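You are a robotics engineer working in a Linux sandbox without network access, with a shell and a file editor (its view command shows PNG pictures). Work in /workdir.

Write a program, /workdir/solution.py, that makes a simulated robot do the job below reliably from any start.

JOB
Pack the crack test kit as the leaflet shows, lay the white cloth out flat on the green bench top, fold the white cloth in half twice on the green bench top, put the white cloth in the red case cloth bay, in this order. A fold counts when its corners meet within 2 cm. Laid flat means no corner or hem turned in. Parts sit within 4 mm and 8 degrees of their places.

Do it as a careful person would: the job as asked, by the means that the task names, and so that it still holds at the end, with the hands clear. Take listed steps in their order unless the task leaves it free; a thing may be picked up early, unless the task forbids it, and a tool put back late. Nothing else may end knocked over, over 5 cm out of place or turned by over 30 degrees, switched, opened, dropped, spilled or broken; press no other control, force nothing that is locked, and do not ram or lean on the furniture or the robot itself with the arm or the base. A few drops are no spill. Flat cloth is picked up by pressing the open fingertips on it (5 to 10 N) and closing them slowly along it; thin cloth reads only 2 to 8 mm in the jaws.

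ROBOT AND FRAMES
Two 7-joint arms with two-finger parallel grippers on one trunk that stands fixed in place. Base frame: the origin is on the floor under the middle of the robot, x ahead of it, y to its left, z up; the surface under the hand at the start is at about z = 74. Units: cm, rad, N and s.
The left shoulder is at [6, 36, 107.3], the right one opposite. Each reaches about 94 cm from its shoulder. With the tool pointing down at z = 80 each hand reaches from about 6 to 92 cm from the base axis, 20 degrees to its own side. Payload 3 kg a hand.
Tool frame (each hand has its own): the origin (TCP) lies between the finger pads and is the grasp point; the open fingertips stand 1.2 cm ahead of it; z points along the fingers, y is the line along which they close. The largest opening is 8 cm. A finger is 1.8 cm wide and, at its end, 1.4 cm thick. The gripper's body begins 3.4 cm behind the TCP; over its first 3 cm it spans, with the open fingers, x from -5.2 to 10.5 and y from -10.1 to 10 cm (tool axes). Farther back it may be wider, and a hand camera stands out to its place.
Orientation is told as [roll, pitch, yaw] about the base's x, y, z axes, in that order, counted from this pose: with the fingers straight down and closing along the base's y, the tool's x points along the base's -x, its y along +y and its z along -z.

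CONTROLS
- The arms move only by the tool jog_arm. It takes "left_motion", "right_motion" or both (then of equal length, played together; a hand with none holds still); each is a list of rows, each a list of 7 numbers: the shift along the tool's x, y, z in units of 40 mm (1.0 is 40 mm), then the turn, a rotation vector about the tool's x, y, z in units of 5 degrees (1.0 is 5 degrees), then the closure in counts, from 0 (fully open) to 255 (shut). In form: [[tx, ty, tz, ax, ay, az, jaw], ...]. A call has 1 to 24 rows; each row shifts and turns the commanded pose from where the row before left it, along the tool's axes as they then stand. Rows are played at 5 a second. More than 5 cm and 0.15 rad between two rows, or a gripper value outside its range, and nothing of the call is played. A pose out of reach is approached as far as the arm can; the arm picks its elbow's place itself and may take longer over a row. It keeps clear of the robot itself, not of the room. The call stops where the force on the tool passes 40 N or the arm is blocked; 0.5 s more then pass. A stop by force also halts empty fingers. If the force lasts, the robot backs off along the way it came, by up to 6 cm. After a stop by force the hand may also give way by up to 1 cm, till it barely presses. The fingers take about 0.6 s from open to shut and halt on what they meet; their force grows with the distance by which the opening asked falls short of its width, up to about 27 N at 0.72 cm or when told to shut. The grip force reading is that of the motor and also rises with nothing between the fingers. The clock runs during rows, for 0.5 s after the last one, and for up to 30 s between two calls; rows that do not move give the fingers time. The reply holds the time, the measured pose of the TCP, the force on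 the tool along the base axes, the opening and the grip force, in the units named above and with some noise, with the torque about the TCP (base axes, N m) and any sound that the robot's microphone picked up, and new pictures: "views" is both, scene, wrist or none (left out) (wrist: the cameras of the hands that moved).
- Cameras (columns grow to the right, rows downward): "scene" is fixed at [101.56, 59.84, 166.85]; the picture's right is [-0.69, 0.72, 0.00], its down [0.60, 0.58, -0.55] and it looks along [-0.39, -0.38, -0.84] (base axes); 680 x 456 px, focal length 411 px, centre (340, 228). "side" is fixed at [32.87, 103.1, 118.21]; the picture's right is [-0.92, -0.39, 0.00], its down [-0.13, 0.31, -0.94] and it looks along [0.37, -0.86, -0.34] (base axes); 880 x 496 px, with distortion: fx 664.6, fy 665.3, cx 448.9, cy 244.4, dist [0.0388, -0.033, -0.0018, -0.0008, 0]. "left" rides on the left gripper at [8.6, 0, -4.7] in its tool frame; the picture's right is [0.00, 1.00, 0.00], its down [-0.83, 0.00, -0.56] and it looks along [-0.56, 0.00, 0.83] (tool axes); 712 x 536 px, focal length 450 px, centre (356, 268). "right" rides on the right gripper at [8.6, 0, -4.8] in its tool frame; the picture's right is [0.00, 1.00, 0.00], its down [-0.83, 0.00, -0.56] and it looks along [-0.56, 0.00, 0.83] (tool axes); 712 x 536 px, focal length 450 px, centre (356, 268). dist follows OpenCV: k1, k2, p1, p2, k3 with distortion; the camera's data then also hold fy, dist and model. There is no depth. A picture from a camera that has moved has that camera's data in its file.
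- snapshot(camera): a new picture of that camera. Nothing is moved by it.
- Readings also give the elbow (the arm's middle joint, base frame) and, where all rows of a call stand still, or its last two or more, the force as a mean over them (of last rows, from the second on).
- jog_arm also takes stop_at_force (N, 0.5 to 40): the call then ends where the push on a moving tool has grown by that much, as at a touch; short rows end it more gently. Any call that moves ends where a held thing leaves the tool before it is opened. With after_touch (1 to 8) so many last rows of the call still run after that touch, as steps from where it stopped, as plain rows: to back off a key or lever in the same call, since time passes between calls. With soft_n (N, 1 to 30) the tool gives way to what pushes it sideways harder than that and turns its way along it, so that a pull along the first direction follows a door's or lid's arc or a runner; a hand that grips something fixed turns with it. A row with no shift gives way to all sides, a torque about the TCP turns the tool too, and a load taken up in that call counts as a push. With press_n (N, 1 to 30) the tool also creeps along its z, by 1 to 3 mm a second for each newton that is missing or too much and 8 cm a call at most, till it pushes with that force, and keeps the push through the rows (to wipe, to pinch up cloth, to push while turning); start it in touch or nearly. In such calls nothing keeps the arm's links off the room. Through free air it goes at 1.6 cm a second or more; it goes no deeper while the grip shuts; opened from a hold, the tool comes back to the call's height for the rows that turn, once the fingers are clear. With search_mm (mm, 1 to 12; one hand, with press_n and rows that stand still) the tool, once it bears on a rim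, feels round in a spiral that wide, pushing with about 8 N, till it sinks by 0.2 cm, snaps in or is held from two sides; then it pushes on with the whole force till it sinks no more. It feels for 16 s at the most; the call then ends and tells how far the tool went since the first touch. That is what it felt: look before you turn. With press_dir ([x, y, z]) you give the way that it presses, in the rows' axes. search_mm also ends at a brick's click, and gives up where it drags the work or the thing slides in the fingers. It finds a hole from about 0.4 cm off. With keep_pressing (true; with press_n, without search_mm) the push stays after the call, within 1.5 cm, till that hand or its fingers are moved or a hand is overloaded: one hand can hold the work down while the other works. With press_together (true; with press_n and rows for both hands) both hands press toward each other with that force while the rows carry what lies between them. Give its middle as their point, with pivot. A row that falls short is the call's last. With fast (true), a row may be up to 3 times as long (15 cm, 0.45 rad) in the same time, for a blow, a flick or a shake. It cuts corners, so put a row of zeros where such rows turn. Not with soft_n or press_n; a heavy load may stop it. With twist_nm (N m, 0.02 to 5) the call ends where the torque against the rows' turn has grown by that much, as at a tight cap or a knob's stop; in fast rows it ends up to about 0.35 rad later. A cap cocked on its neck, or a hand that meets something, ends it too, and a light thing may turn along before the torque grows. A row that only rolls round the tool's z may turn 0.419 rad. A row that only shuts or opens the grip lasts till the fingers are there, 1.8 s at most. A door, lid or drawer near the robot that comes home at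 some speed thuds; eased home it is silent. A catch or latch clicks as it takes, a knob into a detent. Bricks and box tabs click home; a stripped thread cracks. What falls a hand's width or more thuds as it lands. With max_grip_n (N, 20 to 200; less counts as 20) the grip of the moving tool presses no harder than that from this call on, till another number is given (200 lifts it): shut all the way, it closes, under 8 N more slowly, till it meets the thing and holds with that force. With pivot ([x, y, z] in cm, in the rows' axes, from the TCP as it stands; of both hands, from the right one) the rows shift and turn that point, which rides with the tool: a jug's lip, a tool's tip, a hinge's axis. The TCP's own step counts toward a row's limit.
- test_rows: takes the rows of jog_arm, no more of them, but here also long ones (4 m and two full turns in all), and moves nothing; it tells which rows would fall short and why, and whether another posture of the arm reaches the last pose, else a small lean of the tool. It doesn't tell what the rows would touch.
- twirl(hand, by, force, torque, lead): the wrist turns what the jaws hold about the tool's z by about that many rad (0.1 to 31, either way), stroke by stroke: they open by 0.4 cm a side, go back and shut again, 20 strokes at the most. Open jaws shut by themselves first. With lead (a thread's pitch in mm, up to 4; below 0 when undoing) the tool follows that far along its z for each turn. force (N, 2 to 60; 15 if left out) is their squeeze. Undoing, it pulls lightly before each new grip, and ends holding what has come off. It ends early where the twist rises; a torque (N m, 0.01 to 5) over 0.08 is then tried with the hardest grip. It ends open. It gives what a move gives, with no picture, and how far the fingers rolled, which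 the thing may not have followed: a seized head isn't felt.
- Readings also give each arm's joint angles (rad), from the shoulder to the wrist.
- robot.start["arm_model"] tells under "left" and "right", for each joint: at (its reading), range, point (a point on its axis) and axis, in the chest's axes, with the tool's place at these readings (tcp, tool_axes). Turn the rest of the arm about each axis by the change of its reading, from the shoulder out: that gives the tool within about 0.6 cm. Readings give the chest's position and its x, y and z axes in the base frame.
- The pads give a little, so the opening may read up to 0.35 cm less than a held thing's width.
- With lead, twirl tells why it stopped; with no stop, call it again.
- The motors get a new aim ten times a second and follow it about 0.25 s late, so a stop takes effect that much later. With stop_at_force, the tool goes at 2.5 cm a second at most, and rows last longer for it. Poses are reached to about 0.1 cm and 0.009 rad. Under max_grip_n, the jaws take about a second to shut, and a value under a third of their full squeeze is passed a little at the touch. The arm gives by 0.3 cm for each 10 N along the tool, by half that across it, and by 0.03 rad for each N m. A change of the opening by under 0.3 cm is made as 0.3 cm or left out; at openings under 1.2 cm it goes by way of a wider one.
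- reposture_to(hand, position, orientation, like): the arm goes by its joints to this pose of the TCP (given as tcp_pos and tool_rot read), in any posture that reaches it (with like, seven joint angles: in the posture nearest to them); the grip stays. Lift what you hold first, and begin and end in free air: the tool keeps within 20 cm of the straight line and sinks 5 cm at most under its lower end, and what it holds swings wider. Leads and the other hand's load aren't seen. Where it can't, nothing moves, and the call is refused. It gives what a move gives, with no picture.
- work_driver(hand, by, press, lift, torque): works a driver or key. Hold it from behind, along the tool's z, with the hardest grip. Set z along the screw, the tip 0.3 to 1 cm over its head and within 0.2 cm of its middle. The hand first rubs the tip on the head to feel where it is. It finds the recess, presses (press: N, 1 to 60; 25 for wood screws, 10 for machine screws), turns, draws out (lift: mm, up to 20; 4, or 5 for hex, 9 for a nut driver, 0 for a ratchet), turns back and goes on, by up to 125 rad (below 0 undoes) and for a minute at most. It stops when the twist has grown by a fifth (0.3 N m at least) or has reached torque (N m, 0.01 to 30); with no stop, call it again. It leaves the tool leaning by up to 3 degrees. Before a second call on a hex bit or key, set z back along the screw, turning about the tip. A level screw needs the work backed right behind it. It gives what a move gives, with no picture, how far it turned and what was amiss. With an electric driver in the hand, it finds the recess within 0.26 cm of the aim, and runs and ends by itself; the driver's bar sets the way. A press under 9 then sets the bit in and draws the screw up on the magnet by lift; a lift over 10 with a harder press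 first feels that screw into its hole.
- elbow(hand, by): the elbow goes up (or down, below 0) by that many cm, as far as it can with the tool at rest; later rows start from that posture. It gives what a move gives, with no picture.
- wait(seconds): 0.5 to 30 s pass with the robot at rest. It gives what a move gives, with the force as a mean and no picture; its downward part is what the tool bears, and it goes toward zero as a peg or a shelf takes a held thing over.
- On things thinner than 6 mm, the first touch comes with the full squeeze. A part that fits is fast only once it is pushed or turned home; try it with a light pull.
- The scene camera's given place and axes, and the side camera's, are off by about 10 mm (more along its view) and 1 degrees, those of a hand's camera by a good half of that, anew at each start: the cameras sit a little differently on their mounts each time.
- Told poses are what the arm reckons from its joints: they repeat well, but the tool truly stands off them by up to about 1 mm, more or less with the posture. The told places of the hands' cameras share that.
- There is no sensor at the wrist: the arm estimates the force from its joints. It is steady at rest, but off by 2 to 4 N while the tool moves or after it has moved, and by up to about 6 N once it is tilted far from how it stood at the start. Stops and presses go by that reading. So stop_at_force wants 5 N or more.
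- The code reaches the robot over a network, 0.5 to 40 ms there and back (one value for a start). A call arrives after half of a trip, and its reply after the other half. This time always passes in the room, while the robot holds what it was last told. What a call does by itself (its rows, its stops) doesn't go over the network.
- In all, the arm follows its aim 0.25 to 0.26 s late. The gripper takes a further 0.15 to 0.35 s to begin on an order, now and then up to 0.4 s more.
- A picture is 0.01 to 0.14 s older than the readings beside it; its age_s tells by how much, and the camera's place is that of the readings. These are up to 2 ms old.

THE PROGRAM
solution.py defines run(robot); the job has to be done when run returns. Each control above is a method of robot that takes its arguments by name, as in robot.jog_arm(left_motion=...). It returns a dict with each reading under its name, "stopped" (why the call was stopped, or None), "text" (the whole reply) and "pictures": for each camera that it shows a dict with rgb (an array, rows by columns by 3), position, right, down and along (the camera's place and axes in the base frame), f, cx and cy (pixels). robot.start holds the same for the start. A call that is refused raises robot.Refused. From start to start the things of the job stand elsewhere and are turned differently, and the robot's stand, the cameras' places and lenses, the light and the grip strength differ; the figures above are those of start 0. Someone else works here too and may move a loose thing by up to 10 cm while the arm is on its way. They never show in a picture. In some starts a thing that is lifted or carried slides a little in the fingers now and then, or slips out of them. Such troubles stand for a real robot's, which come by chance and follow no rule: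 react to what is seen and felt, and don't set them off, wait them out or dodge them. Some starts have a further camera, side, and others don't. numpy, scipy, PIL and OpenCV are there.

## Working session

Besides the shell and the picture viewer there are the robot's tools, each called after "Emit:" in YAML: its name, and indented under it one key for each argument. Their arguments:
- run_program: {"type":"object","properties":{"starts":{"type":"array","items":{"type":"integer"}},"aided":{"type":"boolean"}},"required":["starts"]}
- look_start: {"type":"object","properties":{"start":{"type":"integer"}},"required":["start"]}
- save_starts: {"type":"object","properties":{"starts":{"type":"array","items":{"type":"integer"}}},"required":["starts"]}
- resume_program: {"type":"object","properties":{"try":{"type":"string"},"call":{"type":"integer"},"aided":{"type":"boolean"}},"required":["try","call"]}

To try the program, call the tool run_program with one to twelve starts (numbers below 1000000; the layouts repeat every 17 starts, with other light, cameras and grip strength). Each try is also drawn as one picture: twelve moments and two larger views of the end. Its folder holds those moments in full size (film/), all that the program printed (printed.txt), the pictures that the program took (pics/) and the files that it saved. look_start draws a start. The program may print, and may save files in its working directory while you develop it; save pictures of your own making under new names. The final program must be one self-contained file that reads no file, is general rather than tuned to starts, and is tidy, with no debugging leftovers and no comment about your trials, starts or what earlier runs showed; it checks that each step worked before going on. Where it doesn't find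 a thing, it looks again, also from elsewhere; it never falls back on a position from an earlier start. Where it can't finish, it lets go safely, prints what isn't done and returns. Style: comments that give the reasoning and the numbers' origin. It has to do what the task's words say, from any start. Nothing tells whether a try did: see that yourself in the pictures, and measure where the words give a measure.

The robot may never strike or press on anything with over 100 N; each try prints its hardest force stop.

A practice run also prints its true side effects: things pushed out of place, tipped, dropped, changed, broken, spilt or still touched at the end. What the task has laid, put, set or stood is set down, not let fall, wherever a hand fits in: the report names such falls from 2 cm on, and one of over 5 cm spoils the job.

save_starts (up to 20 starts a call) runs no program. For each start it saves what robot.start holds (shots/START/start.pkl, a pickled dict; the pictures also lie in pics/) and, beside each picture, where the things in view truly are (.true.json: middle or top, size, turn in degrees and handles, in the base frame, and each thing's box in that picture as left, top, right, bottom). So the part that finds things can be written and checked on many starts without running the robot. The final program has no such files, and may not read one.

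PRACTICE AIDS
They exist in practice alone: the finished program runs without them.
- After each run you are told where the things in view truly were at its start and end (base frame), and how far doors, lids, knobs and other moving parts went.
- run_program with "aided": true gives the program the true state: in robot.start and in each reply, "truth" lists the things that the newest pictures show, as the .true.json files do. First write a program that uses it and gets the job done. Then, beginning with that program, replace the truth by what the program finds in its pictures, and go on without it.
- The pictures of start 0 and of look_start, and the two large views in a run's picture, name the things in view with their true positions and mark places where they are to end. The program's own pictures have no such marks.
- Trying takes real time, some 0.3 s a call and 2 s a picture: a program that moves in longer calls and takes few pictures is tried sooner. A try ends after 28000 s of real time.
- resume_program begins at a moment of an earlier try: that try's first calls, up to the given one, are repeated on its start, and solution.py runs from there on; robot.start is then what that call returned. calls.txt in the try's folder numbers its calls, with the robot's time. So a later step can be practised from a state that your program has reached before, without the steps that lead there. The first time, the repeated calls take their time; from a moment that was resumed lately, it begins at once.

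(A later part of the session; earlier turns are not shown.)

```bash
cd /workdir && wc -l dev/m*.py dev/t1.py dev/t_log.py && cat dev/m8_cloth.py && cat dev/t1.py && cat dev/m9_main.py
```

```text
   174 dev/m1_motion.py
   112 dev/m2_room.py
   169 dev/m3_vision.py
   348 dev/m4_things.py
   157 dev/m5_place.py
   337 dev/m6_pack.py
   127 dev/m7_sheet.py
   566 dev/m8_cloth.py
    33 dev/m9_main.py
    59 dev/t1.py
    57 dev/t_log.py
  2139 total


# ---------------------------------------------------------------- handling the cloth

class Mishap(Exception):
    """The cloth has got away, or an arm was stopped while it held it."""


TOUCH_Z = BENCH_Z + FINGERTIP + 0.3
HOVER_Z = 88.0
# Hands that work less than 20 cm apart are splayed so far, for the wrists to clear each other.
SPLAY = 0.2
# Where the right hand's camera looks for the cloth, from the case's middle.
CLOTH_VIEWS = [(4, -58), (4, -80), (4, -36), (22, -58)]


def see_cloth(w, hand="right", near=None, distance=50):
    """Looks where the cloth should be, then from other headings and places till all of it is seen."""
    low, high = (w.near_edge + 0.4, w.case.middle[1] - 98.5), (w.near_edge + 60.5, w.case.middle[1] + 10)
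    views, places = [], [w.case.xy(offset) for offset in CLOTH_VIEWS]
    xy = places.pop(0) if near is None else near
    for yaw in (0.0, 0.7, -0.7, 0.0, 0.7, -0.7):
        views.append(w.look_at(hand, xy, distance, yaw))
        sheet = Sheet(views, low, high, BENCH_Z + 0.3, [w.case.footprint] + w.leaflet[:1])
        if sheet.whole:
            return sheet
        hand, distance, xy = "right", 50, sheet.middle if sheet.found or not places else places.pop(0)
    raise Unfinished("the cloth is not to be seen")


def leaned(pose, toward):
    """The pose with the fingers swung toward a level vector, by its length in rad."""
    axes = Rotation.from_rotvec(np.cross(at(toward, 0), UP)).as_matrix() @ pose.axes
    roll, pitch, yaw = Rotation.from_matrix(axes @ TOOL_DOWN).as_euler("xyz")
    return pose.but(yaw=pose.yaw + wrap(yaw - pose.yaw), tilt=-pitch, roll=roll)


def within_reach(hand, pose):
    """The pose with the fingers swung outward where the arm is too short, and inward where it is too close."""
    outward = unit(pose.p[:2] - SHOULDER[hand][:2])
    options = [leaned(pose, outward * lean) for lean in sorted(np.arange(-0.7, 0.46, 0.05), key=abs)]
    return options[np.argmax(np.minimum(Postures(hand, options).elbow_spare, 0.5))]


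def level_reach(hand, pose):
    """The same by tilting as far as that will do, so that both fingertips stay equally high."""
    options = [pose.but(tilt=pose.tilt + tilt) for tilt in np.arange(0, 0.46, 0.05)]
    return within_reach(hand, options[np.argmax(np.minimum(Postures(hand, options).elbow_spare, 0.7))])


def facing(middle, z, span, angle=0.0, lean=0.0, splay=0.0, turns=(0.0, 0.0), reach=within_reach):
    """Both hands shut, span apart and facing each other, the fingers closing along the heading angle.
    They lean toward that heading, are splayed so that the wrists stand apart, and turned each by its own."""
    poses = {}
    for hand, side, turn in zip(HANDS, (1, -1), turns):
        pose = Pose(at(middle + side * span / 2 * left_of(heading(angle)), z), angle - side * math.pi / 2 + turn, splay, gap=0.0)
        poses[hand] = reach(hand, leaned(pose, lean * heading(angle)))
    return poses


def opened(poses, gap):
    return {hand: pose.but(gap=gap) for hand, pose in poses.items()}


def shifted(poses, by):
    return {hand: pose.moved(np.array(by)) for hand, pose in poses.items()}


def paths(stations):
    return {hand: [poses[hand] for poses in stations] for hand in stations[0]}


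def carry(w, stations, step, **options):
    """Takes the hands that hold the cloth through these poses."""
    stopped = w.arms.play(paths(stations), step=step, **options)
    if (stopped and "stop_at_force" not in options) or min(map(w.arms.width, stations[0])) < 0.05:
        raise Mishap(stopped)
    return stopped


def close_up(w, view, xy, z=BENCH_Z + 0.2):
    """The cloth within 7 cm of xy."""
    return Sheet([view], np.maximum(xy - 7, (w.near_edge + 0.3, -999)), xy + 7, z)


def hover(w, sheet, poses):
    """Brings the hands over these poses. Returns what each sees of the cloth under it, or None where
    one was stopped or the cloth has been moved since it was seen."""
    for hand in HANDS:
        if hand not in poses or w.arms.twist(hand) > 1.0:
            w.park(hand)
    for hand in reversed(HANDS):
        if hand in poses and w.travel(hand, poses[hand].at_height(HOVER_Z)):
            return None
    seen, spots = {}, sheet.inner_spots(1.0)
    for hand, pose in poses.items():
        view, near = w.look(hand), spots[np.linalg.norm(spots - pose.p[:2], axis=1) < 18]
        if view.read(view.project(np.c_[near, np.full(len(near), BENCH_Z + 0.3)]), "bench").sum() > 12:
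            return None
        seen[hand] = close_up(w, view, pose.p[:2])
    return seen


def press(w, poses, force):
    """Sets the fingertips on the cloth. The push takes about 2 s to build up; before that the pads slide."""
    arms = w.arms
    if arms.play({hand: [pose.moved(UP * 2.4)] for hand, pose in poses.items()}):
        return False
    arms.play({hand: [pose.moved(UP * 0.6)] for hand, pose in poses.items()}, step=0.7)
    return not arms.play({hand: [arms.aim[hand]] * 13 for hand in poses}, press_n=force)


def withdraw(w, hands):
    w.arms.play({hand: [w.arms.aim[hand].at_height(max(w.arms.aim[hand].p[2], HOVER_Z))] for hand in hands})


def slide(w, sheet, hand, pose, *stages):
    """Slides the cloth under the fingertips; each stage is a shift and a turn from where it lay.
    It grips itself better than the bench, so its layers keep together."""
    if hover(w, sheet, {hand: pose}) and press(w, {hand: pose}, 6):
        start = w.arms.aim[hand]
        w.arms.move(hand, *(start.but(p=start.p + at(shift, 0), yaw=start.yaw + turn) for shift, turn in stages), step=1.0, turn=0.1, press_n=6)
    withdraw(w, [hand])


def unpinch(w, poses, shifts=None):
    """Sets pinched cloth down and opens the fingers while they press on it, which draws the pleat flat."""
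    arms, shifts = w.arms, shifts or dict.fromkeys(poses, np.zeros(3))
    arms.play({hand: [pose.moved(UP * 0.2).but(gap=0.0)] for hand, pose in poses.items()}, step=0.7)
    rows, shares = {}, np.clip(np.arange(-7, 16) / 12, 0, 1)
    for hand, pose in poses.items():
        start, width = arms.aim[hand], arms.width(hand)
        # The fingers begin about one row after the arm, so they are told one row earlier.
        rows[hand] = [start.moved(way * shifts[hand]).but(gap=share and width + share * (pose.gap - width)) for way, share in zip(shares, shares[1:])]
    arms.play(rows, step=9.0, press_n=7)
    withdraw(w, poses)


def pinch(w, poses, force):
    """Pinches up the cloth, with one hand or both. Returns the hands that missed it; if any did, it is left lying."""
    arms = w.arms
    if not press(w, poses, force):
        withdraw(w, poses)
        return list(poses)
    for _ in range(3):
        # A pleat that buckles between the pads reads as a thing that left them, which ends the call.
        gaps = list(np.arange(max(arms.aim[hand].gap for hand in poses) - 0.5, 1.7, -(0.6 if min(pose.gap for pose in poses.values()) > 7 else 1.0))) + [0.0, 0.0]
        stopped = arms.play({hand: [arms.aim[hand].but(gap=min(gap, arms.aim[hand].gap)) for gap in gaps] for hand in poses}, press_n=force)
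        if not stopped or "40 N" in stopped:
            break
        for hand in poses:
            arms.aim[hand] = arms.aim[hand].but(gap=arms.width(hand))
    arms.play({hand: [arms.aim[hand].at_height(TOUCH_Z + 2.3).but(gap=0.0)] for hand in poses}, step=1.0)
    missed = [hand for hand in poses if arms.width(hand) < 0.08]
    if missed:
        unpinch(w, poses)
    return missed


def drop_over_bench(w):
    """After a mishap: what still hangs in a hand is brought over the bench and laid down drawn out."""
    arms, middle = w.arms, np.array([w.near_edge + 12, w.case.middle[1] - 50])
    holding = [hand for hand in HANDS if arms.width(hand) > 0.05 and arms.aim[hand].gap == 0]
    for hand in HANDS:
        if hand not in holding:
            arms.set_gap(hand, 8.0)
            w.park(hand)
    if len(holding) == 2:
        span = np.linalg.norm(arms.aim["left"].p - arms.aim["right"].p)
        stations = [facing(middle, 114, span), facing(middle + [22, 0], TOUCH_Z + 2, span)]
    else:
        stations = [{hand: within_reach(hand, arms.aim[hand].but(p=at(xy, z), tilt=0.0, roll=0.0)) for hand in holding}
                    for xy, z in ((arms.aim[holding[0]].p, 114), (middle, 120), (middle + [22, 8], TOUCH_Z + 2))] if holding else []
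    if holding:
        arms.play(paths(stations), step=2.0)
        arms.play({hand: [arms.aim[hand].but(gap=8.0)] for hand in holding})
        withdraw(w, holding)


# ---------------------------------------------------------------- laying it flat

# Rumpled cloth buckles between fingers 3 cm apart, which fit on a narrow strip; flat cloth needs 5 cm.
NARROW, WIDE = 3.0, 5.0


def corner_pinch(corner, partner, diagonal, gap):
    """The pinch on a corner, facing the other corner. It closes along the diagonal or along the side hem;
    a corner that will not buckle one way does so the other. The outer pad stands on the very corner."""
    shared, side = sorted(corner.legs, key=lambda leg: -leg @ (partner.xy - corner.xy))
    inward = unit(side + shared) if diagonal else side
    across = left_of(inward) * np.sign(left_of(inward) @ shared)
    depth = (1.3 if diagonal else 0.9) + gap / 2 + 0.4 * (gap - NARROW)
    return Pose(at(corner.xy + depth * inward + (0 if diagonal else 1.1) * across, TOUCH_Z), bearing_of(across), gap=gap)


def usable(w, hand, poses, spare, room):
    postures = Postures(hand, poses)
    return (postures.spare > spare) & (postures.clearance(w.obstacles()) > room)


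def slid(xy, centre, shift, turn):
    return centre + shift + (xy - centre) @ turn_z(turn)[:2, :2].T


def is_open(sheet):
    """Whether the cloth is spread out, but for pleats and turned tips."""
    return sheet.area > 0.85 * CLOTH_SIDE ** 2


def far_corners(sheet):
    """Of an open cloth, left and right. One whose tip is turned in counts from its crease."""
    near_left, near_right, far_right, far_left = sheet.quad(0.0)[0]
    pair = []
    for xy, ends in ((far_left, (far_right, near_left)), (far_right, (far_left, near_right))):
        legs, blunt = tuple(unit(end - xy) for end in ends), np.linalg.norm(sheet.outline - xy, axis=1).min()
        pair.append(Corner(xy + max(blunt - 0.6, 0) * unit(sum(legs)), legs, 0.0))
    return pair


def plan_pinches(w, sheet, pair, styles):
    """The least slide of the cloth after which the hands can pinch this pair of corners, left and right.
    Returns (cost, shift, turn, the pinches as the cloth now lies), or None."""
    line = bearing_of(pair[0].xy - pair[1].xy) - math.pi / 2
    pinches = {hand: corner_pinch(corner, partner, *styles[hand]) for hand, corner, partner in zip(HANDS, pair, pair[::-1])}
    spots, moves = sheet.inner_spots(0.3)[::5], []
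    # Rumpled cloth is stiff enough to be turned by the fingertips; open cloth would wrinkle.
    for turn in [0.0] if is_open(sheet) else np.arange(-4, 5) * 0.35:
        # Hands on a line more than 0.9 rad from the shoulders' line would cross the arms.
        if abs(wrap(line + turn)) < 0.9:
            shifts = lattice(np.arange(-30, 31, 2.0), np.arange(-36, 45, 2.0))
            places = slid(spots, sheet.middle, shifts[:, None], turn)
            on_bench = (places[..., 0] > w.near_edge) & (places[..., 0] < w.near_edge + 61) & (places[..., 1] > w.case.middle[1] - 99)
            places = np.concatenate([places, np.full(places.shape[:2] + (1,), BENCH_Z)], -1)
            free = np.min([column.distance(places).min(1) for column in [w.case.footprint] + w.leaflet[:1]], axis=0) > 2
            moves += [(np.linalg.norm(shift) + 30 * abs(turn), shift, turn) for shift, fine in zip(shifts, free & (on_bench.mean(1) > 0.9))
                      if fine or not (turn or shift.any())]
    moves.sort(key=lambda move: move[0])
    for first in range(0, len(moves), 200):
        some = moves[first:first + 200]
        # A slide aims well inside the limits, since it is not exact.
        slack, fine = np.array([1.5 * (cost > 0) for cost, _, _ in some]), True
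        for hand, side in zip(HANDS, (1, -1)):
            pose = pinches[hand]
            poses = [pose.but(p=at(slid(pose.p[:2], sheet.middle, shift, turn), TOUCH_Z), yaw=wrap(pose.yaw + turn + side * math.pi / 2) - side * math.pi / 2)
                     for _, shift, turn in some]
            fine &= usable(w, hand, poses, 0.5 + slack, 0.5 + slack * 0.5) & (np.array([q.p[0] for q in poses]) > w.near_edge + 3 + slack)
        if fine.any():
            return (*some[fine.argmax()], pinches)
    return None


def plan_lift(w, sheet, shunned, styles):
    """Chooses two corners that seem to share a hem; those near the shunned spots have been tried in vain.
    They are to lie on the cloth's far side: taken from the near side, their tips would end turned over."""
    corners, pairs = far_corners(sheet) if is_open(sheet) else sheet.corners()[:6], []
    for a in corners:
        for b in corners:
            line = b.xy - a.xy
            astray = sum(1 - max(leg @ unit(line) * way for leg in corner.legs) for corner, way in ((a, 1), (b, -1)))
            if 14 < np.linalg.norm(line) < CLOTH_SIDE + 1.5 and (a.xy - sheet.middle) @ left_of(line) > 0:
                vain = sum(np.linalg.norm(corner.xy - xy) < 3 for corner in (a, b) for xy in shunned)
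                pairs.append((a.doubt + b.doubt + 2 * astray + 0.3 * vain, (a, b)))
    best = None
    for doubt, pair in sorted(pairs, key=lambda option: option[0]):
        if best and doubt > best[0]:
            break
        plan = plan_pinches(w, sheet, pair, styles)
        if plan and (not best or doubt + 0.02 * plan[0] < best[0]):
            best = (doubt + 0.02 * plan[0], *plan[1:])
    if not best:
        raise Unfinished("no two corners of the cloth can be got at")
    return best[1:]


def slide_whole(w, sheet, shift, turn):
    """Slides the cloth by a spot on its leading side, so that it is pulled rather than pushed."""
    spots = sheet.inner_spots(2.0)
    lead = sheet.middle + 10 * unit(shift) / (1 + 5 * abs(turn))
    spots, options = spots[np.argsort(np.linalg.norm(spots - lead, axis=1))[:60]], []
    for hand in HANDS:
        starts = [Pose(at(xy, TOUCH_Z), yaw, gap=7.0) for xy in spots for yaw in np.arange(-1.8, 1.81, 0.3)]
        ends = [q.but(p=at(slid(q.p[:2], sheet.middle, shift, turn), TOUCH_Z), yaw=q.yaw + turn) for q in starts]
        tips = np.array([[q.p[:2] + side * 4.2 * left_of(heading(q.yaw)) for side in (-1, 1)] for q in starts])
        fine = (sheet.read(sheet.depth, tips).min(1) > 1.5) & usable(w, hand, starts, 0.5, 0.5) & usable(w, hand, ends, 0.5, 0.5)
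        options += [(np.linalg.norm(a.p[:2] - lead) + 2 * (hand == "left"), hand, a, b)
                    for a, b, ok in zip(starts, ends, fine) if ok and b.p[0] > w.near_edge + 6]
< truncated lines 300-383 >
...d short < 1.2 and blunt < 1.05


def overhangs(w, sheet):
    return (sheet.outline[:, 0] < w.near_edge + 0.9).sum() * CELL > 4


def lay_flat(w):
    """Returns the cloth as seen lying flat."""
    near, shunned, styles, spreads, strokes = None, [], {"left": (True, NARROW), "right": (False, NARROW)}, 0, 0
    for _ in range(20):
        sheet = see_cloth(w, near=near)
        near = sheet.middle
        note_cloth("seen")
        if spreads and overhangs(w, sheet) and not shunned and sheet.outline[:, 0].max() < w.near_edge + CLOTH_SIDE + 6:
            shift, turn = np.array([max(w.near_edge + CLOTH_SIDE + 3 - sheet.outline[:, 0].max(), 3.0), 0.0]), 0.0
        elif is_flat(sheet):
            return sheet
        elif is_open(sheet) and strokes < 2 * spreads:
            smooth(w, sheet)
            strokes += 1
            continue
        else:
            shift, turn, pinches = plan_lift(w, sheet, shunned, styles)
        if turn or shift.any():
            slide_whole(w, sheet, shift, turn)
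            near = near + shift
            continue
        pinches = {hand: pose.but(yaw=wrap(pose.yaw + side * math.pi / 2) - side * math.pi / 2) for (hand, pose), side in zip(pinches.items(), (1, -1))}
        if hover(w, sheet, pinches):
            missed = pinch(w, pinches, 12 if any(gap == WIDE for _, gap in styles.values()) else 7)
            for hand in missed:
                diagonal, gap = styles[hand]
                shunned.append(pinches[hand].p[:2])
                styles[hand] = (diagonal != (gap == WIDE), WIDE)
            if not missed:
                near, shunned, styles, spreads = spread(w, styles), [], dict.fromkeys(HANDS, (True, WIDE)), spreads + 1
    raise Unfinished("the cloth does not lie flat")


# ---------------------------------------------------------------- folding

@dataclass(frozen=True)
class Fold:
    """How a middle line is pinched: how far inside its ends, the opening, the push, and the hands' splay."""
    inside: tuple
    gap: float
    force: float
    splay: float
    ridge: float = 0.0


def blue_hems(flat):
    """How blue the near, right, far and left hems are."""
    corners = flat.quad(0.0)[0]
    return [flat.read(flat.blue, np.linspace(a, b, 40)[4:-4] + STRIPE / 2 * left_of(unit(b - a))).mean() for a, b in zip(corners, np.roll(corners, -1, 0))]


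def push_up_ridge(w, poses, by):
    """Closes the pressing fingers a little and lifts them off; the ridge between them stays."""
    arms = w.arms
    if press(w, poses, 17):
        arms.play({hand: [arms.aim[hand].but(gap=pose.gap - by * share) for share in (0.25, 0.5, 0.75, 1, 1)] for hand, pose in poses.items()}, press_n=17)
    arms.play({hand: [pose.moved(UP * 2.4).but(gap=arms.aim[hand].gap)] for hand, pose in poses.items()}, step=1.0)
    arms.play({hand: [pose.moved(UP * 2.4)] for hand, pose in poses.items()})
    peek(w, "ridge", HANDS)


def pinch_middle_line(w, sheet, angle, fold, errors):
    """Pinches both ends of the cloth's middle line. Returns whether both hands hold it."""
    (near_left, near_right, far_right, far_left), angle = sheet.quad(angle)
    ahead, left = heading(angle), left_of(heading(angle))
    spots = {"left": (near_left + far_left) / 2 - fold.inside[0] * left, "right": (near_right + far_right) / 2 + fold.inside[1] * left}
    poses = {hand: level_reach(hand, Pose(at(spots[hand], TOUCH_Z), angle - side * math.pi / 2, fold.splay, gap=fold.gap))
             for hand, side in zip(HANDS, (1, -1))}
    seen = hover(w, sheet, poses)
    if not seen:
        return False
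    for hand, side, error in zip(HANDS, (1, -1), errors):
        poses[hand] = poses[hand].moved(at((seen[hand].stripe(spots[hand] - 0.4 * side * left, ahead) + error) * ahead, 0))
    note_cloth("before"); note("aims", *(pose.p for pose in poses.values()))
    if fold.ridge:
        push_up_ridge(w, poses, fold.ridge)
    missed = pinch(w, poses, fold.force)
    peek(w, "pinched", HANDS); note("widths", *map(w.arms.width, HANDS))
    return not missed


def lay_doubled(w, fold, y):
    """The cloth is lifted by its middle line, so that the halves hang with their corners together, and wiped
    over the bench's edge. Returns it as seen then, with the new crease on the far side."""
    arms, edge = w.arms, w.near_edge
    left, right = (arms.aim[hand].p[:2] for hand in HANDS)
    span, end, depth = np.linalg.norm(left - right), min(28.0, 70.0 - edge), (fold.gap - WIDE) / 7
    # Fingers that point back let the cloth trail without a kink, and keep the wrists off the shoulders.
    middle = [(3.8, 77.5, -0.4), (10, 77.2, -0.4), (18, 76.9, -0.4)]
    way = [facing(np.array([edge + x, y]), z + depth, span, 0.0, lean, fold.splay)
           for x, z, lean in [(-1.7, 95, -0.4), (-1.7, 83, -0.4)] + middle + [(end, 76.9, -0.4), (end + 3, 77.2, -0.4), (end + 5, 79.4, -0.4)]]
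    carry(w, [facing((left + right) / 2, 95, span, bearing_of(left - right) - math.pi / 2, 0.0, fold.splay), way[0]], 2.0)
    peek(w, "hanging")
    carry(w, way[1:6], 1.5)
    # The pinched ridge is let go and pushed over by the rear fingers.
    arms.play(paths([opened(poses, 2.6) for poses in (way[5], way[5], way[6], way[7])]), step=0.8)
    withdraw(w, HANDS)
    return see_cloth(w, near=np.array([edge + end - 7, y]), distance=34 + span / 4)


def fold_to_strip(w, sheet):
    near, right, far, left = blue_hems(sheet)
    fold = Fold(VAR["inside"] if left > right else VAR["inside"][::-1], WIDE, VAR["force"], 0.0)
    errors = math.copysign(1, far - near) * (np.array([0.3, 0.45]) if left > right else np.array([0.45, 0.3]))
    for _ in range(4):
        if pinch_middle_line(w, sheet, 0.0, fold, errors):
            return lay_doubled(w, fold, w.case.middle[1] - 45)
        sheet = see_cloth(w, near=sheet.middle)
        if not is_flat(sheet):
            raise Mishap("the cloth no longer lies flat")
    raise Mishap("the first fold was not pinched")


def folding_place(w):
    """Where the strip's middle is to lie: well out from the shoulders, as an arm cannot gauge its push
    closer in than 43 cm, and as far left as case and leaflet leave room for the left arm."""
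    def room(middle):
        poses = [facing(np.array([x, middle[1]]), TOUCH_Z, CLOTH_SIDE / 2 - 3, 0.0, lean, SPLAY)["left"].but(gap=8.0)
                 for x, lean in ((middle[0], 0.0), (w.near_edge + 15, -0.4), (min(w.near_edge + 33, 75), -0.4))]
        return min(Postures("left", poses).clearance(w.obstacles()).min(), 2.5)

    return max((np.array([max(w.near_edge + 22.5, 56.0), w.case.middle[1] - y]) for y in range(38, 50)), key=room)


def fold_to_square(w, sheet):
    """The strip is turned to point away from the robot, its blue end near, and folded as before."""
    _, right, _, left = blue_hems(sheet)
    place, angle = folding_place(w), math.copysign(math.pi / 2, right - left)
    # The first crease then lies on the side where the blue end was.
    fold, errors = (Fold((1.7, 1.9), 7.95, VAR["push"], SPLAY, VAR["ridge"]), (-0.3, -0.42)) if left > right else \
                   (Fold((1.9, 1.7), 7.95, VAR["push"], SPLAY, VAR["ridge"]), (-0.42, -0.3))
    for _ in range(7):
        corners, angle = sheet.quad(angle)
        middle = corners.mean(0)
        if abs(angle) > 0.2 or np.linalg.norm(middle - place) > 3:
            slide(w, sheet, "right", Pose(at(middle, TOUCH_Z), angle + math.pi / 2), (place - middle, -angle))
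            middle, angle = place, 0.0
        elif pinch_middle_line(w, sheet, angle, fold, errors):
            return lay_doubled(w, fold, place[1])
        sheet = see_cloth(w, near=middle, distance=44)
    raise Mishap("the second fold was not pinched")


# ---------------------------------------------------------------- into the bay

def see_in_bay(w):
    views = [w.look_at("left", w.case.xy(Case.BAY), 36, yaw) for yaw in (0.0, -0.8)]
    return Sheet(views, w.case.middle - [21, 24], w.case.middle + [7.5, 21], Case.FLOOR + 0.7)


def put_in_bay(w, sheet):
    """Hanging from one point the square would fall into pleats. So it is turned with its second crease
    toward the case, taken by that crease and drawn low over the case's right wall."""
    arms, case = w.arms, w.case
    way = [(-7.5, -28, 78), (-7.2, -20, 85), (-6.6, -9, 85), (-6.0, -2, 81.5), (-5.2, 5, 79), (-4.5, 11.6, 77.3)]
    before, ahead, angle = case.xy((-8.0, -38)), case.yaw + math.pi / 2, 0.0
    for gap, inside, force in VAR["bay"]:
        corners, angle = sheet.quad(angle)
        middle = corners.mean(0)
        if np.linalg.norm(middle - before) > 3 or abs(angle - ahead) > 0.15:
            slide(w, sheet, "right", Pose(at(middle, TOUCH_Z + 0.3), angle), (before - middle, ahead - angle))
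            sheet, angle = see_cloth(w, "left", before, 36), ahead
            note_cloth("turned")
            corners, angle = sheet.quad(angle)
        # One finger stands on the bench as a wall; the other rolls the crease against it.
        crease = (corners[2] + corners[3]) / 2
        grasp = {"left": Pose(at(crease + (gap / 2 - inside) * heading(angle), TOUCH_Z + 0.3), angle - math.pi / 2, gap=gap)}
        if hover(w, sheet, grasp) and not pinch(w, grasp, force):
            peek(w, "bay pinch", ["left"]); note("width", arms.width("left"), gap, force)
            if arms.width("left") > 0.3:
                break
            unpinch(w, grasp)
        sheet = see_cloth(w, "left", before, 36)
    else:
        raise Mishap("the crease was not pinched")
    carry(w, [{"left": Pose(at(case.xy((x, y)), z), case.yaw, gap=0.0)} for x, y, z in way], 1.2)
    peek(w, "bay landed", ["left"])
    arms.set_gap("left", 2.6)
    withdraw(w, ["left"])
    bay = case.xy(Case.BAY)
    for _ in range(3):
        sheet = see_in_bay(w)
        if not sheet.found:
            break
        if (np.abs((sheet.outline - bay) @ turn_z(case.yaw)[:2, :2]) < np.add(Case.BAY_HALF, 0.8)).all():
            return sheet
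        note_cloth("dropped")
        corners, angle = sheet.quad(ahead)
        slide(w, sheet, "left", Pose(at(corners.mean(0), TOUCH_Z + 0.6), angle - math.pi / 2), (bay - corners.mean(0), ahead - angle))
    raise Unfinished("the cloth does not lie within the bay")

trace('calibrate', 'search_part', 'plan_transfer', 'find_in_fingers+', 'take', 'lower_into', 'transfer', 'is_there', 'find_again', 'Case.fitted', 'plan_lift', 'pinch', 'is_flat', 'Sheet.misfit', 'laying_place', 'slide+',
      'pinch_middle_line', 'blue_hems', 'folding_place', 'Sheet.edge', 'Sheet.stripe', 'turn_brush+', 'rub_brush', 'is_perched', 'drop_over_bench')
VAR = {}
def note(*a): LOG.note(*a)
def corners_now():
    t = LOG.T.get('white cloth') or {}; return t, np.array(t.get('own_corners', np.zeros((4, 3))))
def cl(tag, line=True):
    t, c = corners_now()
    d = lambda i, j: np.linalg.norm(c[i, :2] - c[j, :2])
    m = {'flat': t.get('lies_open'), 'seen': t.get('lies_open'), 'strip': '%.1f/%.1f' % (d(0, 3), d(1, 2))}.get(tag, '%.1f' % max(d(i, j) for i in range(4) for j in range(4)))
    LOG.note('CLOTH', tag, m, c.tolist(), t.get('lies_open'), t.get('top_z'))
    if line: LOG.line += ' %s %s' % (tag, m)
def note_cloth(tag): cl(tag, False)
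def peek(w, tag, hands=('right',)):
    for h in hands: LOG.snapshot(camera=h)
    cl(tag, False)
def choose(robot):
    import random, os, re
    m = re.search(r'start(\d+)', os.getcwd())
    n = int(m[1]) if m else int(robot.start['pictures']['left']['rgb'].astype(np.int64).sum())
    table = [((9.2, 2.3), 2.2, 17), ((9.2, 4.6), 2.2, 11), ((7.4, 2.3), 2.2, 17), ((9.2, 2.3), 2.2, 11), ((9.2, 4.6), 2.2, 17), ((7.4, 2.3), 2.2, 11),
             ((9.2, 2.3), 1.5, 17), ((9.2, 4.6), 1.5, 11), ((7.4, 2.3), 1.5, 17), ((9.2, 2.3), 2.9, 11), ((9.2, 4.6), 2.9, 17), ((7.4, 2.3), 2.9, 11)]
    inside, ridge, push = table[(n - 155) % 12]
    VAR.update({'inside': inside, 'force': 15, 'ridge': ridge, 'push': push, 'spill': None,
                'bay': [(4.2, 3.4, 10), (5.4, 4.6, 10), (5.4, 4.6, 16), (5.4, 4.6, 16)]})
    LOG.note('VAR', VAR, os.getcwd()); LOG.line = 'in%s ridge%.1f %dN' % (inside, ridge, push)
def spill(w, what):
    kind = next(k for k in KINDS if k.name == what.rstrip('2')); part, spot = w.parts[kind.name], free_spot(w, kind)
    _, grasp, put = plan_transfer(w, 'left', part, spot)
    if take(w, 'left', part, grasp):
        put = put.but(gap=0.0, yaw=-0.6, tilt=0.0); w.travel('left', put.moved(UP * 7), without=kind.name, margin=7)
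        q = {'brush': put.but(roll=1.0).at_height(85), 'brush2': put.but(roll=-1.15).at_height(88), 'magnifier': put.but(roll=1.1).at_height(85)}.get(what, put.but(tilt=0.55).moved(UP * 0.7))
        w.arms.move('left', q.at_height(max(q.p[2], w.arms.aim['left'].p[2])), q); w.arms.set_gap('left', 8.0); w.arms.move('left', q.moved(UP * 12), q.but(roll=0.0, tilt=0.0).moved(UP * 12))
        w.arms.aim['left'] = w.arms.aim['left'].but(gap=8.0); w.parts[kind.name] = spot; find_again(w, kind)
        LOG.note('SPILT', short(w.parts[kind.name])); mark(' spilt%.1f' % w.parts[kind.name].axes[2, 2])
real_pack_part = pack_part
def pack_part(w, kind):
    if VAR['spill'] and VAR['spill'].rstrip('2') == kind.name:
        what, VAR['spill'] = VAR['spill'], None; spill(w, what)
    real_pack_part(w, kind)
def after(name, f):
    g = globals()[name]
    def h(*a, **k):
        try: r = g(*a, **k)
        except (Mishap, Unfinished) as e: LOG.note('RAISED', name, e); LOG.line += ' !' + name; raise
        f(r, *a); return r
    globals()[name] = h
def mark(t): LOG.line += t
after('pack', lambda r, w: (LOG.note('mounts', w.cameras['left'].mount, w.cameras['right'].mount), mark(' packed %d' % LOG.t)))
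after('spread', lambda *a: mark(' S')); after('smooth', lambda *a: mark('m'))
after('lay_flat', lambda *a: cl('flat'))
after('fold_to_strip', lambda s, *a: (cl('strip'), s.misfit(0, 18.5, 37)))
after('fold_to_square', lambda s, *a: (cl('square'), s.misfit(0, 18.5, 18.5)))
after('put_in_bay', lambda s, *a: (cl('bay'), s.misfit(1.57, 18.5, 18.5)))
real_run = run
@logged
def run(robot):
    LOG.cap = 640; choose(robot); real_run(robot); mark(' t%d' % LOG.t)


# ---------------------------------------------------------------- the job

def stow_cloth(w):
    """After a mishap the cloth is spread and folded anew."""
    for _ in range(3):
        try:
            w.doing = 1
            flat = lay_flat(w)
            w.doing = 2
            square = fold_to_square(w, fold_to_strip(w, flat))
            w.doing = 3
            return put_in_bay(w, square)
        except Mishap as mishap:
            reason = mishap
            drop_over_bench(w)
    raise Unfinished(reason)


STEPS = ["packing the kit", "laying the cloth flat", "folding it twice", "putting it in the bay"]


def run(robot):
    w = Workplace(robot)
    try:
        w.survey()
        pack(w)
        stow_cloth(w)
    except Unfinished as reason:
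        print(f"Not done: {', '.join(STEPS[w.doing:])} ({reason}).")
    for hand in HANDS:
        w.park(hand)
```

```bash
cd /workdir && python3 /tmp/k7.py 067; cat /tmp/k7.py; cat dev/t_log.py
```

```text
156 in(9.2, 4.6) ridge2.2 11N packed  0.40 0.49 calls 206 213 222
   before   len from aim A,D | B,C [ 18.6  18.7  18.7  18.7]  lateral [-2.0 -1.2 -1.7 -1.5]
   ridge    len from aim A,D | B,C [ 17.3  17.5  17.8  17.7]  lateral [-2.3 -1.5 -1.8 -1.6]
   pinched  len from aim A,D | B,C [ 13.4  13.6  13.7  13.9]  lateral [-2.4 -1.6 -1.7 -1.5]
   hanging  z [ 1.2  0.3 -0.5 -0.9]  lat [-1.4 -0.1  0.3  1.2]
   square   long [-0.5  0.0 -0.2  0.6]  lat [-1.1 -0.1  0.1  1.1] max 2.5
157 in(7.4, 2.3) ridge2.2 17N packed  0.44 0.72 calls 226 233 242
   before   len from aim A,D | B,C [ 18.7  18.1  18.8  19.0]  lateral [-1.7 -1.5 -1.7 -1.5]
   ridge    len from aim A,D | B,C [ 17.3  16.8  17.9  18.2]  lateral [-2.1 -1.9 -1.8 -1.5]
   pinched  len from aim A,D | B,C [ 13.9  13.4  14.2  14.8]  lateral [-1.8 -1.7 -1.2 -0.9]
   hanging  z [ 1.0  0.2 -0.0 -1.0]  lat [-1.2 -0.1  0.0  1.2]
   square   long [-0.4  0.1 -0.4  0.8]  lat [-1.0 -0.1  0.1  1.2] max 2.5
158 in(9.2, 2.3) ridge2.2 11N packed  0.35 0.42 calls 208 215 224
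   before   len from aim A,D | B,C [ 18.3  18.0  18.9  19.3]  lateral [-1.7 -1.4 -1.9 -1.1]
   ridge    len from aim A,D | B,C [ 17.1  16.8  18.0  18.3]  lateral [-1.8 -1.3 -1.8 -1.0]
   pinched  len from aim A,D | B,C [ 13.2  13.9  14.2  15.3]  lateral [-1.8 -0.8 -1.2 -0.3]
   hanging  z [ 1.5 -0.9  0.5 -0.9]  lat [-1.5  1.1 -0.4  0.6]
   square   long [-0.6  0.8 -0.9  0.5]  lat [-1.0  0.8 -0.4  0.5] max 2.3
159 in(9.2, 4.6) ridge2.2 17N packed  0.42 0.42 calls 202 209 218
   before   len from aim A,D | B,C [ 18.4  18.1  18.8  18.9]  lateral [-2.0 -1.3 -1.7 -1.6]
   ridge    len from aim A,D | B,C [ 17.2  17.0  17.8  17.9]  lateral [-2.1 -1.4 -1.7 -1.6]
   pinched  len from aim A,D | B,C [ 13.6  13.5  13.7  15.4]  lateral [-2.1 -1.4 -1.4 -0.6]
   hanging  z [ 1.2  0.7  0.0 -2.0]  lat [-1.3 -0.2 -0.1  1.7]
   square   long [-0.7 -0.1 -0.7  1.5]  lat [-1.3 -0.2 -0.1  1.5] max 3.6
160 in(7.4, 2.3) ridge2.2 11N packed  0.35 0.44 calls 212 219 228
   before   len from aim A,D | B,C [ 18.5  18.2  18.9  19.5]  lateral [-1.3 -1.2 -1.8 -0.7]
   ridge    len from aim A,D | B,C [ 17.2  16.9  17.8  18.5]  lateral [-1.6 -1.5 -1.9 -0.7]
   pinched  len from aim A,D | B,C [ 14.8  14.7  14.0  15.3]  lateral [-0.6 -0.3 -1.9 -0.5]
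   hanging  z [ 0.4 -0.5  0.8 -0.7]  lat [-0.3  0.7 -0.9  0.4]
   square   long [ 0.0  0.8 -1.2  0.5]  lat [-0.7  0.6 -0.7  0.7] max 2.4
161 in(9.2, 2.3) ridge1.5 17N packed  0.68 0.46 calls 240 247 256
   before   len from aim A,D | B,C [ 18.4  17.9  18.9  19.3]  lateral [-2.1 -1.6 -2.0 -1.6]
   ridge    len from aim A,D | B,C [ 17.6  17.1  18.3  18.7]  lateral [-2.2 -1.7 -1.9 -1.5]
   pinched  len from aim A,D | B,C [ 15.2  14.9  14.1  15.2]  lateral [-2.1 -1.4 -1.7 -0.9]
   hanging  z [ 0.3 -0.4  0.8 -0.7]  lat [-1.0  0.2 -0.1  0.8]
   square   long [ 0.0  0.4 -1.0  0.5]  lat [-1.2  0.1  0.2  0.9] max 2.2
162 in(9.2, 4.6) ridge1.5 11N packed  0.74 0.47 calls 272 279 288
   before   len from aim A,D | B,C [ 18.4  18.6  18.9  18.7]  lateral [-2.0 -1.2 -1.6 -1.6]
   ridge    len from aim A,D | B,C [ 17.4  17.7  18.3  18.1]  lateral [-2.3 -1.4 -1.6 -1.5]
   pinched  len from aim A,D | B,C [ 13.4  14.2  15.5  15.4]  lateral [-2.2 -1.1 -1.2 -1.0]
   hanging  z [ 1.6 -0.5 -0.4 -0.6]  lat [-1.3  1.3 -0.1  0.1]
   square   long [-1.0  0.6  0.1  0.1]  lat [-0.9  1.1  0.0 -0.2] max 2.6
163 in(7.4, 2.3) ridge1.5 17N packed  0.77 0.45 calls 213 220 230
   before   len from aim A,D | B,C [ 18.6  18.3  19.0  19.2]  lateral [-1.6 -1.4 -1.7 -1.3]
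   ridge    len from aim A,D | B,C [ 17.7  17.4  18.3  18.5]  lateral [-1.8 -1.6 -1.7 -1.3]
   pinched  len from aim A,D | B,C [ 15.2  14.9  13.6  14.9]  lateral [-0.8 -0.7 -2.8 -2.2]
   hanging  z [ 0.4 -0.5  0.7 -0.7]  lat [ 0.4  1.5 -1.3 -0.4]
   square   long [ 0.3  0.7 -1.3  0.3]  lat [ 0.5  1.6 -1.5 -0.7] max 3.7
164 in(9.2, 2.3) ridge2.9 11N packed  0.42 0.45 calls 268 276 286
   before   len from aim A,D | B,C [ 18.7  18.0  18.8  18.9]  lateral [-1.9 -1.5 -1.9 -1.5]
   ridge    len from aim A,D | B,C [ 17.0  16.6  17.6  17.7]  lateral [-2.3 -1.6 -1.7 -1.3]
   pinched  len from aim A,D | B,C [ 13.1  13.2  14.1  15.1]  lateral [-2.5 -1.7 -1.4 -0.7]
   hanging  z [ 1.0  1.2 -0.3 -1.8]  lat [-1.2  0.2 -0.2  1.3]
   square   long [-0.5 -0.3 -0.4  1.1]  lat [-1.5 -0.1  0.1  1.5] max 3.4
165 in(9.2, 4.6) ridge2.9 17N packed  0.33 0.79 calls 272 279 288
   before   len from aim A,D | B,C [ 18.4  18.3  18.9  19.1]  lateral [-1.8 -1.3 -2.0 -1.2]
   ridge    len from aim A,D | B,C [ 17.0  16.9  17.7  17.9]  lateral [-1.9 -1.4 -1.8 -1.0]
   pinched  len from aim A,D | B,C [ 13.7  13.7  14.3  15.0]  lateral [-1.8 -1.2 -1.6 -0.8]
   hanging  z [ 0.8  0.2  0.2 -1.3]  lat [-0.8  0.1 -0.3  1.1]
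   square   long [-0.6 -0.2 -0.3  1.2]  lat [-1.1 -0.2  0.0  1.2] max 2.9
166 in(7.4, 2.3) ridge2.9 11N packed  0.62 0.44 calls 259 266 276
   before   len from aim A,D | B,C [ 18.6  18.4  18.9  18.9]  lateral [-1.4 -1.2 -1.8 -0.9]
   ridge    len from aim A,D | B,C [ 17.0  16.8  17.5  17.7]  lateral [-1.9 -1.7 -1.8 -0.9]
   pinched  len from aim A,D | B,C [ 13.4  13.7  14.0  14.5]  lateral [-2.0 -1.6 -1.9 -0.9]
   hanging  z [ 1.2  0.3 -0.3 -1.3]  lat [-1.2 -0.3  0.0  1.4]
   square   long [-0.6  0.0 -0.4  0.9]  lat [-1.6 -0.8  0.5  1.9] max 3.8
import re,glob,numpy as np,ast,sys
np.set_printoptions(precision=1,suppress=True,sign=' ',floatmode='fixed')
for d in sorted(glob.glob('/workdir/runs/%s_start*'%sys.argv[1])):
    L=open(d+'/notes.txt').read().split('\n'); S={}; W=''
    for l in L:
        m=re.match(r'\[(\d+) \d+s\] CLOTH ([a-z ]+?) [\d./]+ (\[\[.*\]\])',l)
        if m: S[m[2]]=np.array(ast.literal_eval(m[3])); S[m[2]+'#']=m[1]
        if 'widths' in l: W=l.split('widths')[1]
        if 'aims' in l: aims=np.array([[float(v) for v in a.split()] for a in re.findall(r'\[([^\]]*)\]',l)[1:]])
    if 'square' not in S: continue
    print(d[-3:],open(d+'/printed.txt').read().strip()[:32],W,'calls',S['ridge#'] if 'ridge#' in S else '',S['pinched#'],S['square#'])
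    b=S['before']; A,B,C,D=b[:,:2]; u=(B+C-A-D); u/=np.linalg.norm(u); v=np.array([-u[1],u[0]])
    # open-side hand: nearest to the hems
    k=np.argmin([abs((a[:2]-A)@v) for a in aims]); o=aims[k][:2]; inward=v*np.sign((aims[1-k][:2]-A)@v)
    for t in ('before','ridge','pinched'):
        if t in S: print('   %-8s len from aim A,D | B,C'%t,np.abs((S[t][[0,3,1,2],:2]-o)@u),' lateral',(S[t][[0,3,1,2],:2]-o)@inward)
    h=S['hanging']; print('   hanging  z',h[[0,3,1,2],2]-h[:,2].mean(),' lat',(h[[0,3,1,2],1]-h[:,1].mean())*np.sign(inward[1]))
    s=S['square']; print('   square   long',-(s[[0,3,1,2],0]-s[:,0].mean()),' lat',(s[[0,3,1,2],1]-s[:,1].mean())*np.sign(inward[1]),'max %.1f'%max(np.linalg.norm(p-q) for p in s[:,:2] for q in s[:,:2]))


import pickle, traceback
class Logged:
    """dev only: logs every call; truth goes to the log and is hidden from the program"""
    def __init__(s, robot):
        s._r = robot; s.start = robot.start; s.Refused = robot.Refused; s.log = []; s.notes = []; s.T = {}; s.t = 0; s.cap = 1e9; s.line = ''; s.add('start', {}, robot.start)
    def add(s, name, k, r):
        e = {a: b for a, b in r.items() if a != 'pictures'}
        e['pictures'] = {c: {a: b for a, b in p.items() if a != 'rgb'} for c, p in (r.get('pictures') or {}).items()}
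        s.log.append((name, k, e)); s.t = r.get('t', s.t)
        for t in r.get('truth') or []: s.T[t['name']] = t
        if r.get('stopped'): s.note('STOP', r['stopped'][:200])
    def note(s, *a):
        with np.printoptions(precision=2, suppress=True, linewidth=200):
            s.notes.append('[%d %.0fs] ' % (len(s.log) - 1, s.t) + ' '.join('%.2f' % v if isinstance(v, float) else str(v) for v in a))
    def __getattr__(s, name):
        def f(**k):
            if s.t > s.cap: raise RuntimeError('cap')
            r = getattr(s._r, name)(**k); s.add(name, k, r); return r
        return f
    def save(s):
        pickle.dump(s.log, open('log.pkl', 'wb')); open('notes.txt', 'w').write('\n'.join(s.notes) + '\n')

LOG = None
def short(v):
    if isinstance(v, Part): return '%s%s%s' % (v.kind.name, np.round(v.foot, 2).tolist(), ('y%.2f' % v.yaw if v.kind.half_length else '') + ('' if v.axes[2, 2] > .999 else ' up%s' % np.round(v.axes[:, 2], 2).tolist()))
    if isinstance(v, Pose): return 'P%s y%.2f t%.2f r%.2f g%.1f' % (np.round(v.p, 1).tolist(), v.yaw, v.tilt, v.roll, v.gap)
    if isinstance(v, Case): return 'case%s %.3f' % (np.round(v.middle, 2).tolist(), v.yaw)
    if isinstance(v, Kind): return v.name
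    if isinstance(v, (float, np.floating)): return '%.2f' % v
    if isinstance(v, np.ndarray): return str(np.round(v, 2).tolist()) if v.size <= 12 else 'arr'
    if isinstance(v, (tuple, list)): return '(' + ' '.join(short(a) for a in v[:6]) + ')'
    if isinstance(v, dict): return '{' + ' '.join('%s:%s' % (a, short(b)) for a, b in v.items()) + '}'
    if isinstance(v, (str, bool, int, np.bool_, np.integer)) or v is None: return str(v)
    return getattr(v, 'brief', '-')

def traced(f, name, args=False):
    def g(*a, **k):
        r = f(*a, **k); LOG.note(name, short([x for x in a if short(x) != '-']) if args else '', '->', short(r)); return r
    return g

def trace(*names):
    for n in names:
        args = n.endswith('+'); n = n.rstrip('+')
        if '.' in n:
            c, m = n.split('.'); setattr(globals()[c], m, traced(getattr(globals()[c], m), n, args))
        else: globals()[n] = traced(globals()[n], n, args)

def logged(go):
    def run(robot):
        global LOG
        LOG = Logged(robot)
        try: go(LOG)
        except Exception: LOG.note(traceback.format_exc()); LOG.line += ' ' + traceback.format_exc().strip().split('\n')[-1][:90]
        finally: LOG.save(); print(LOG.line)
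    return run
```

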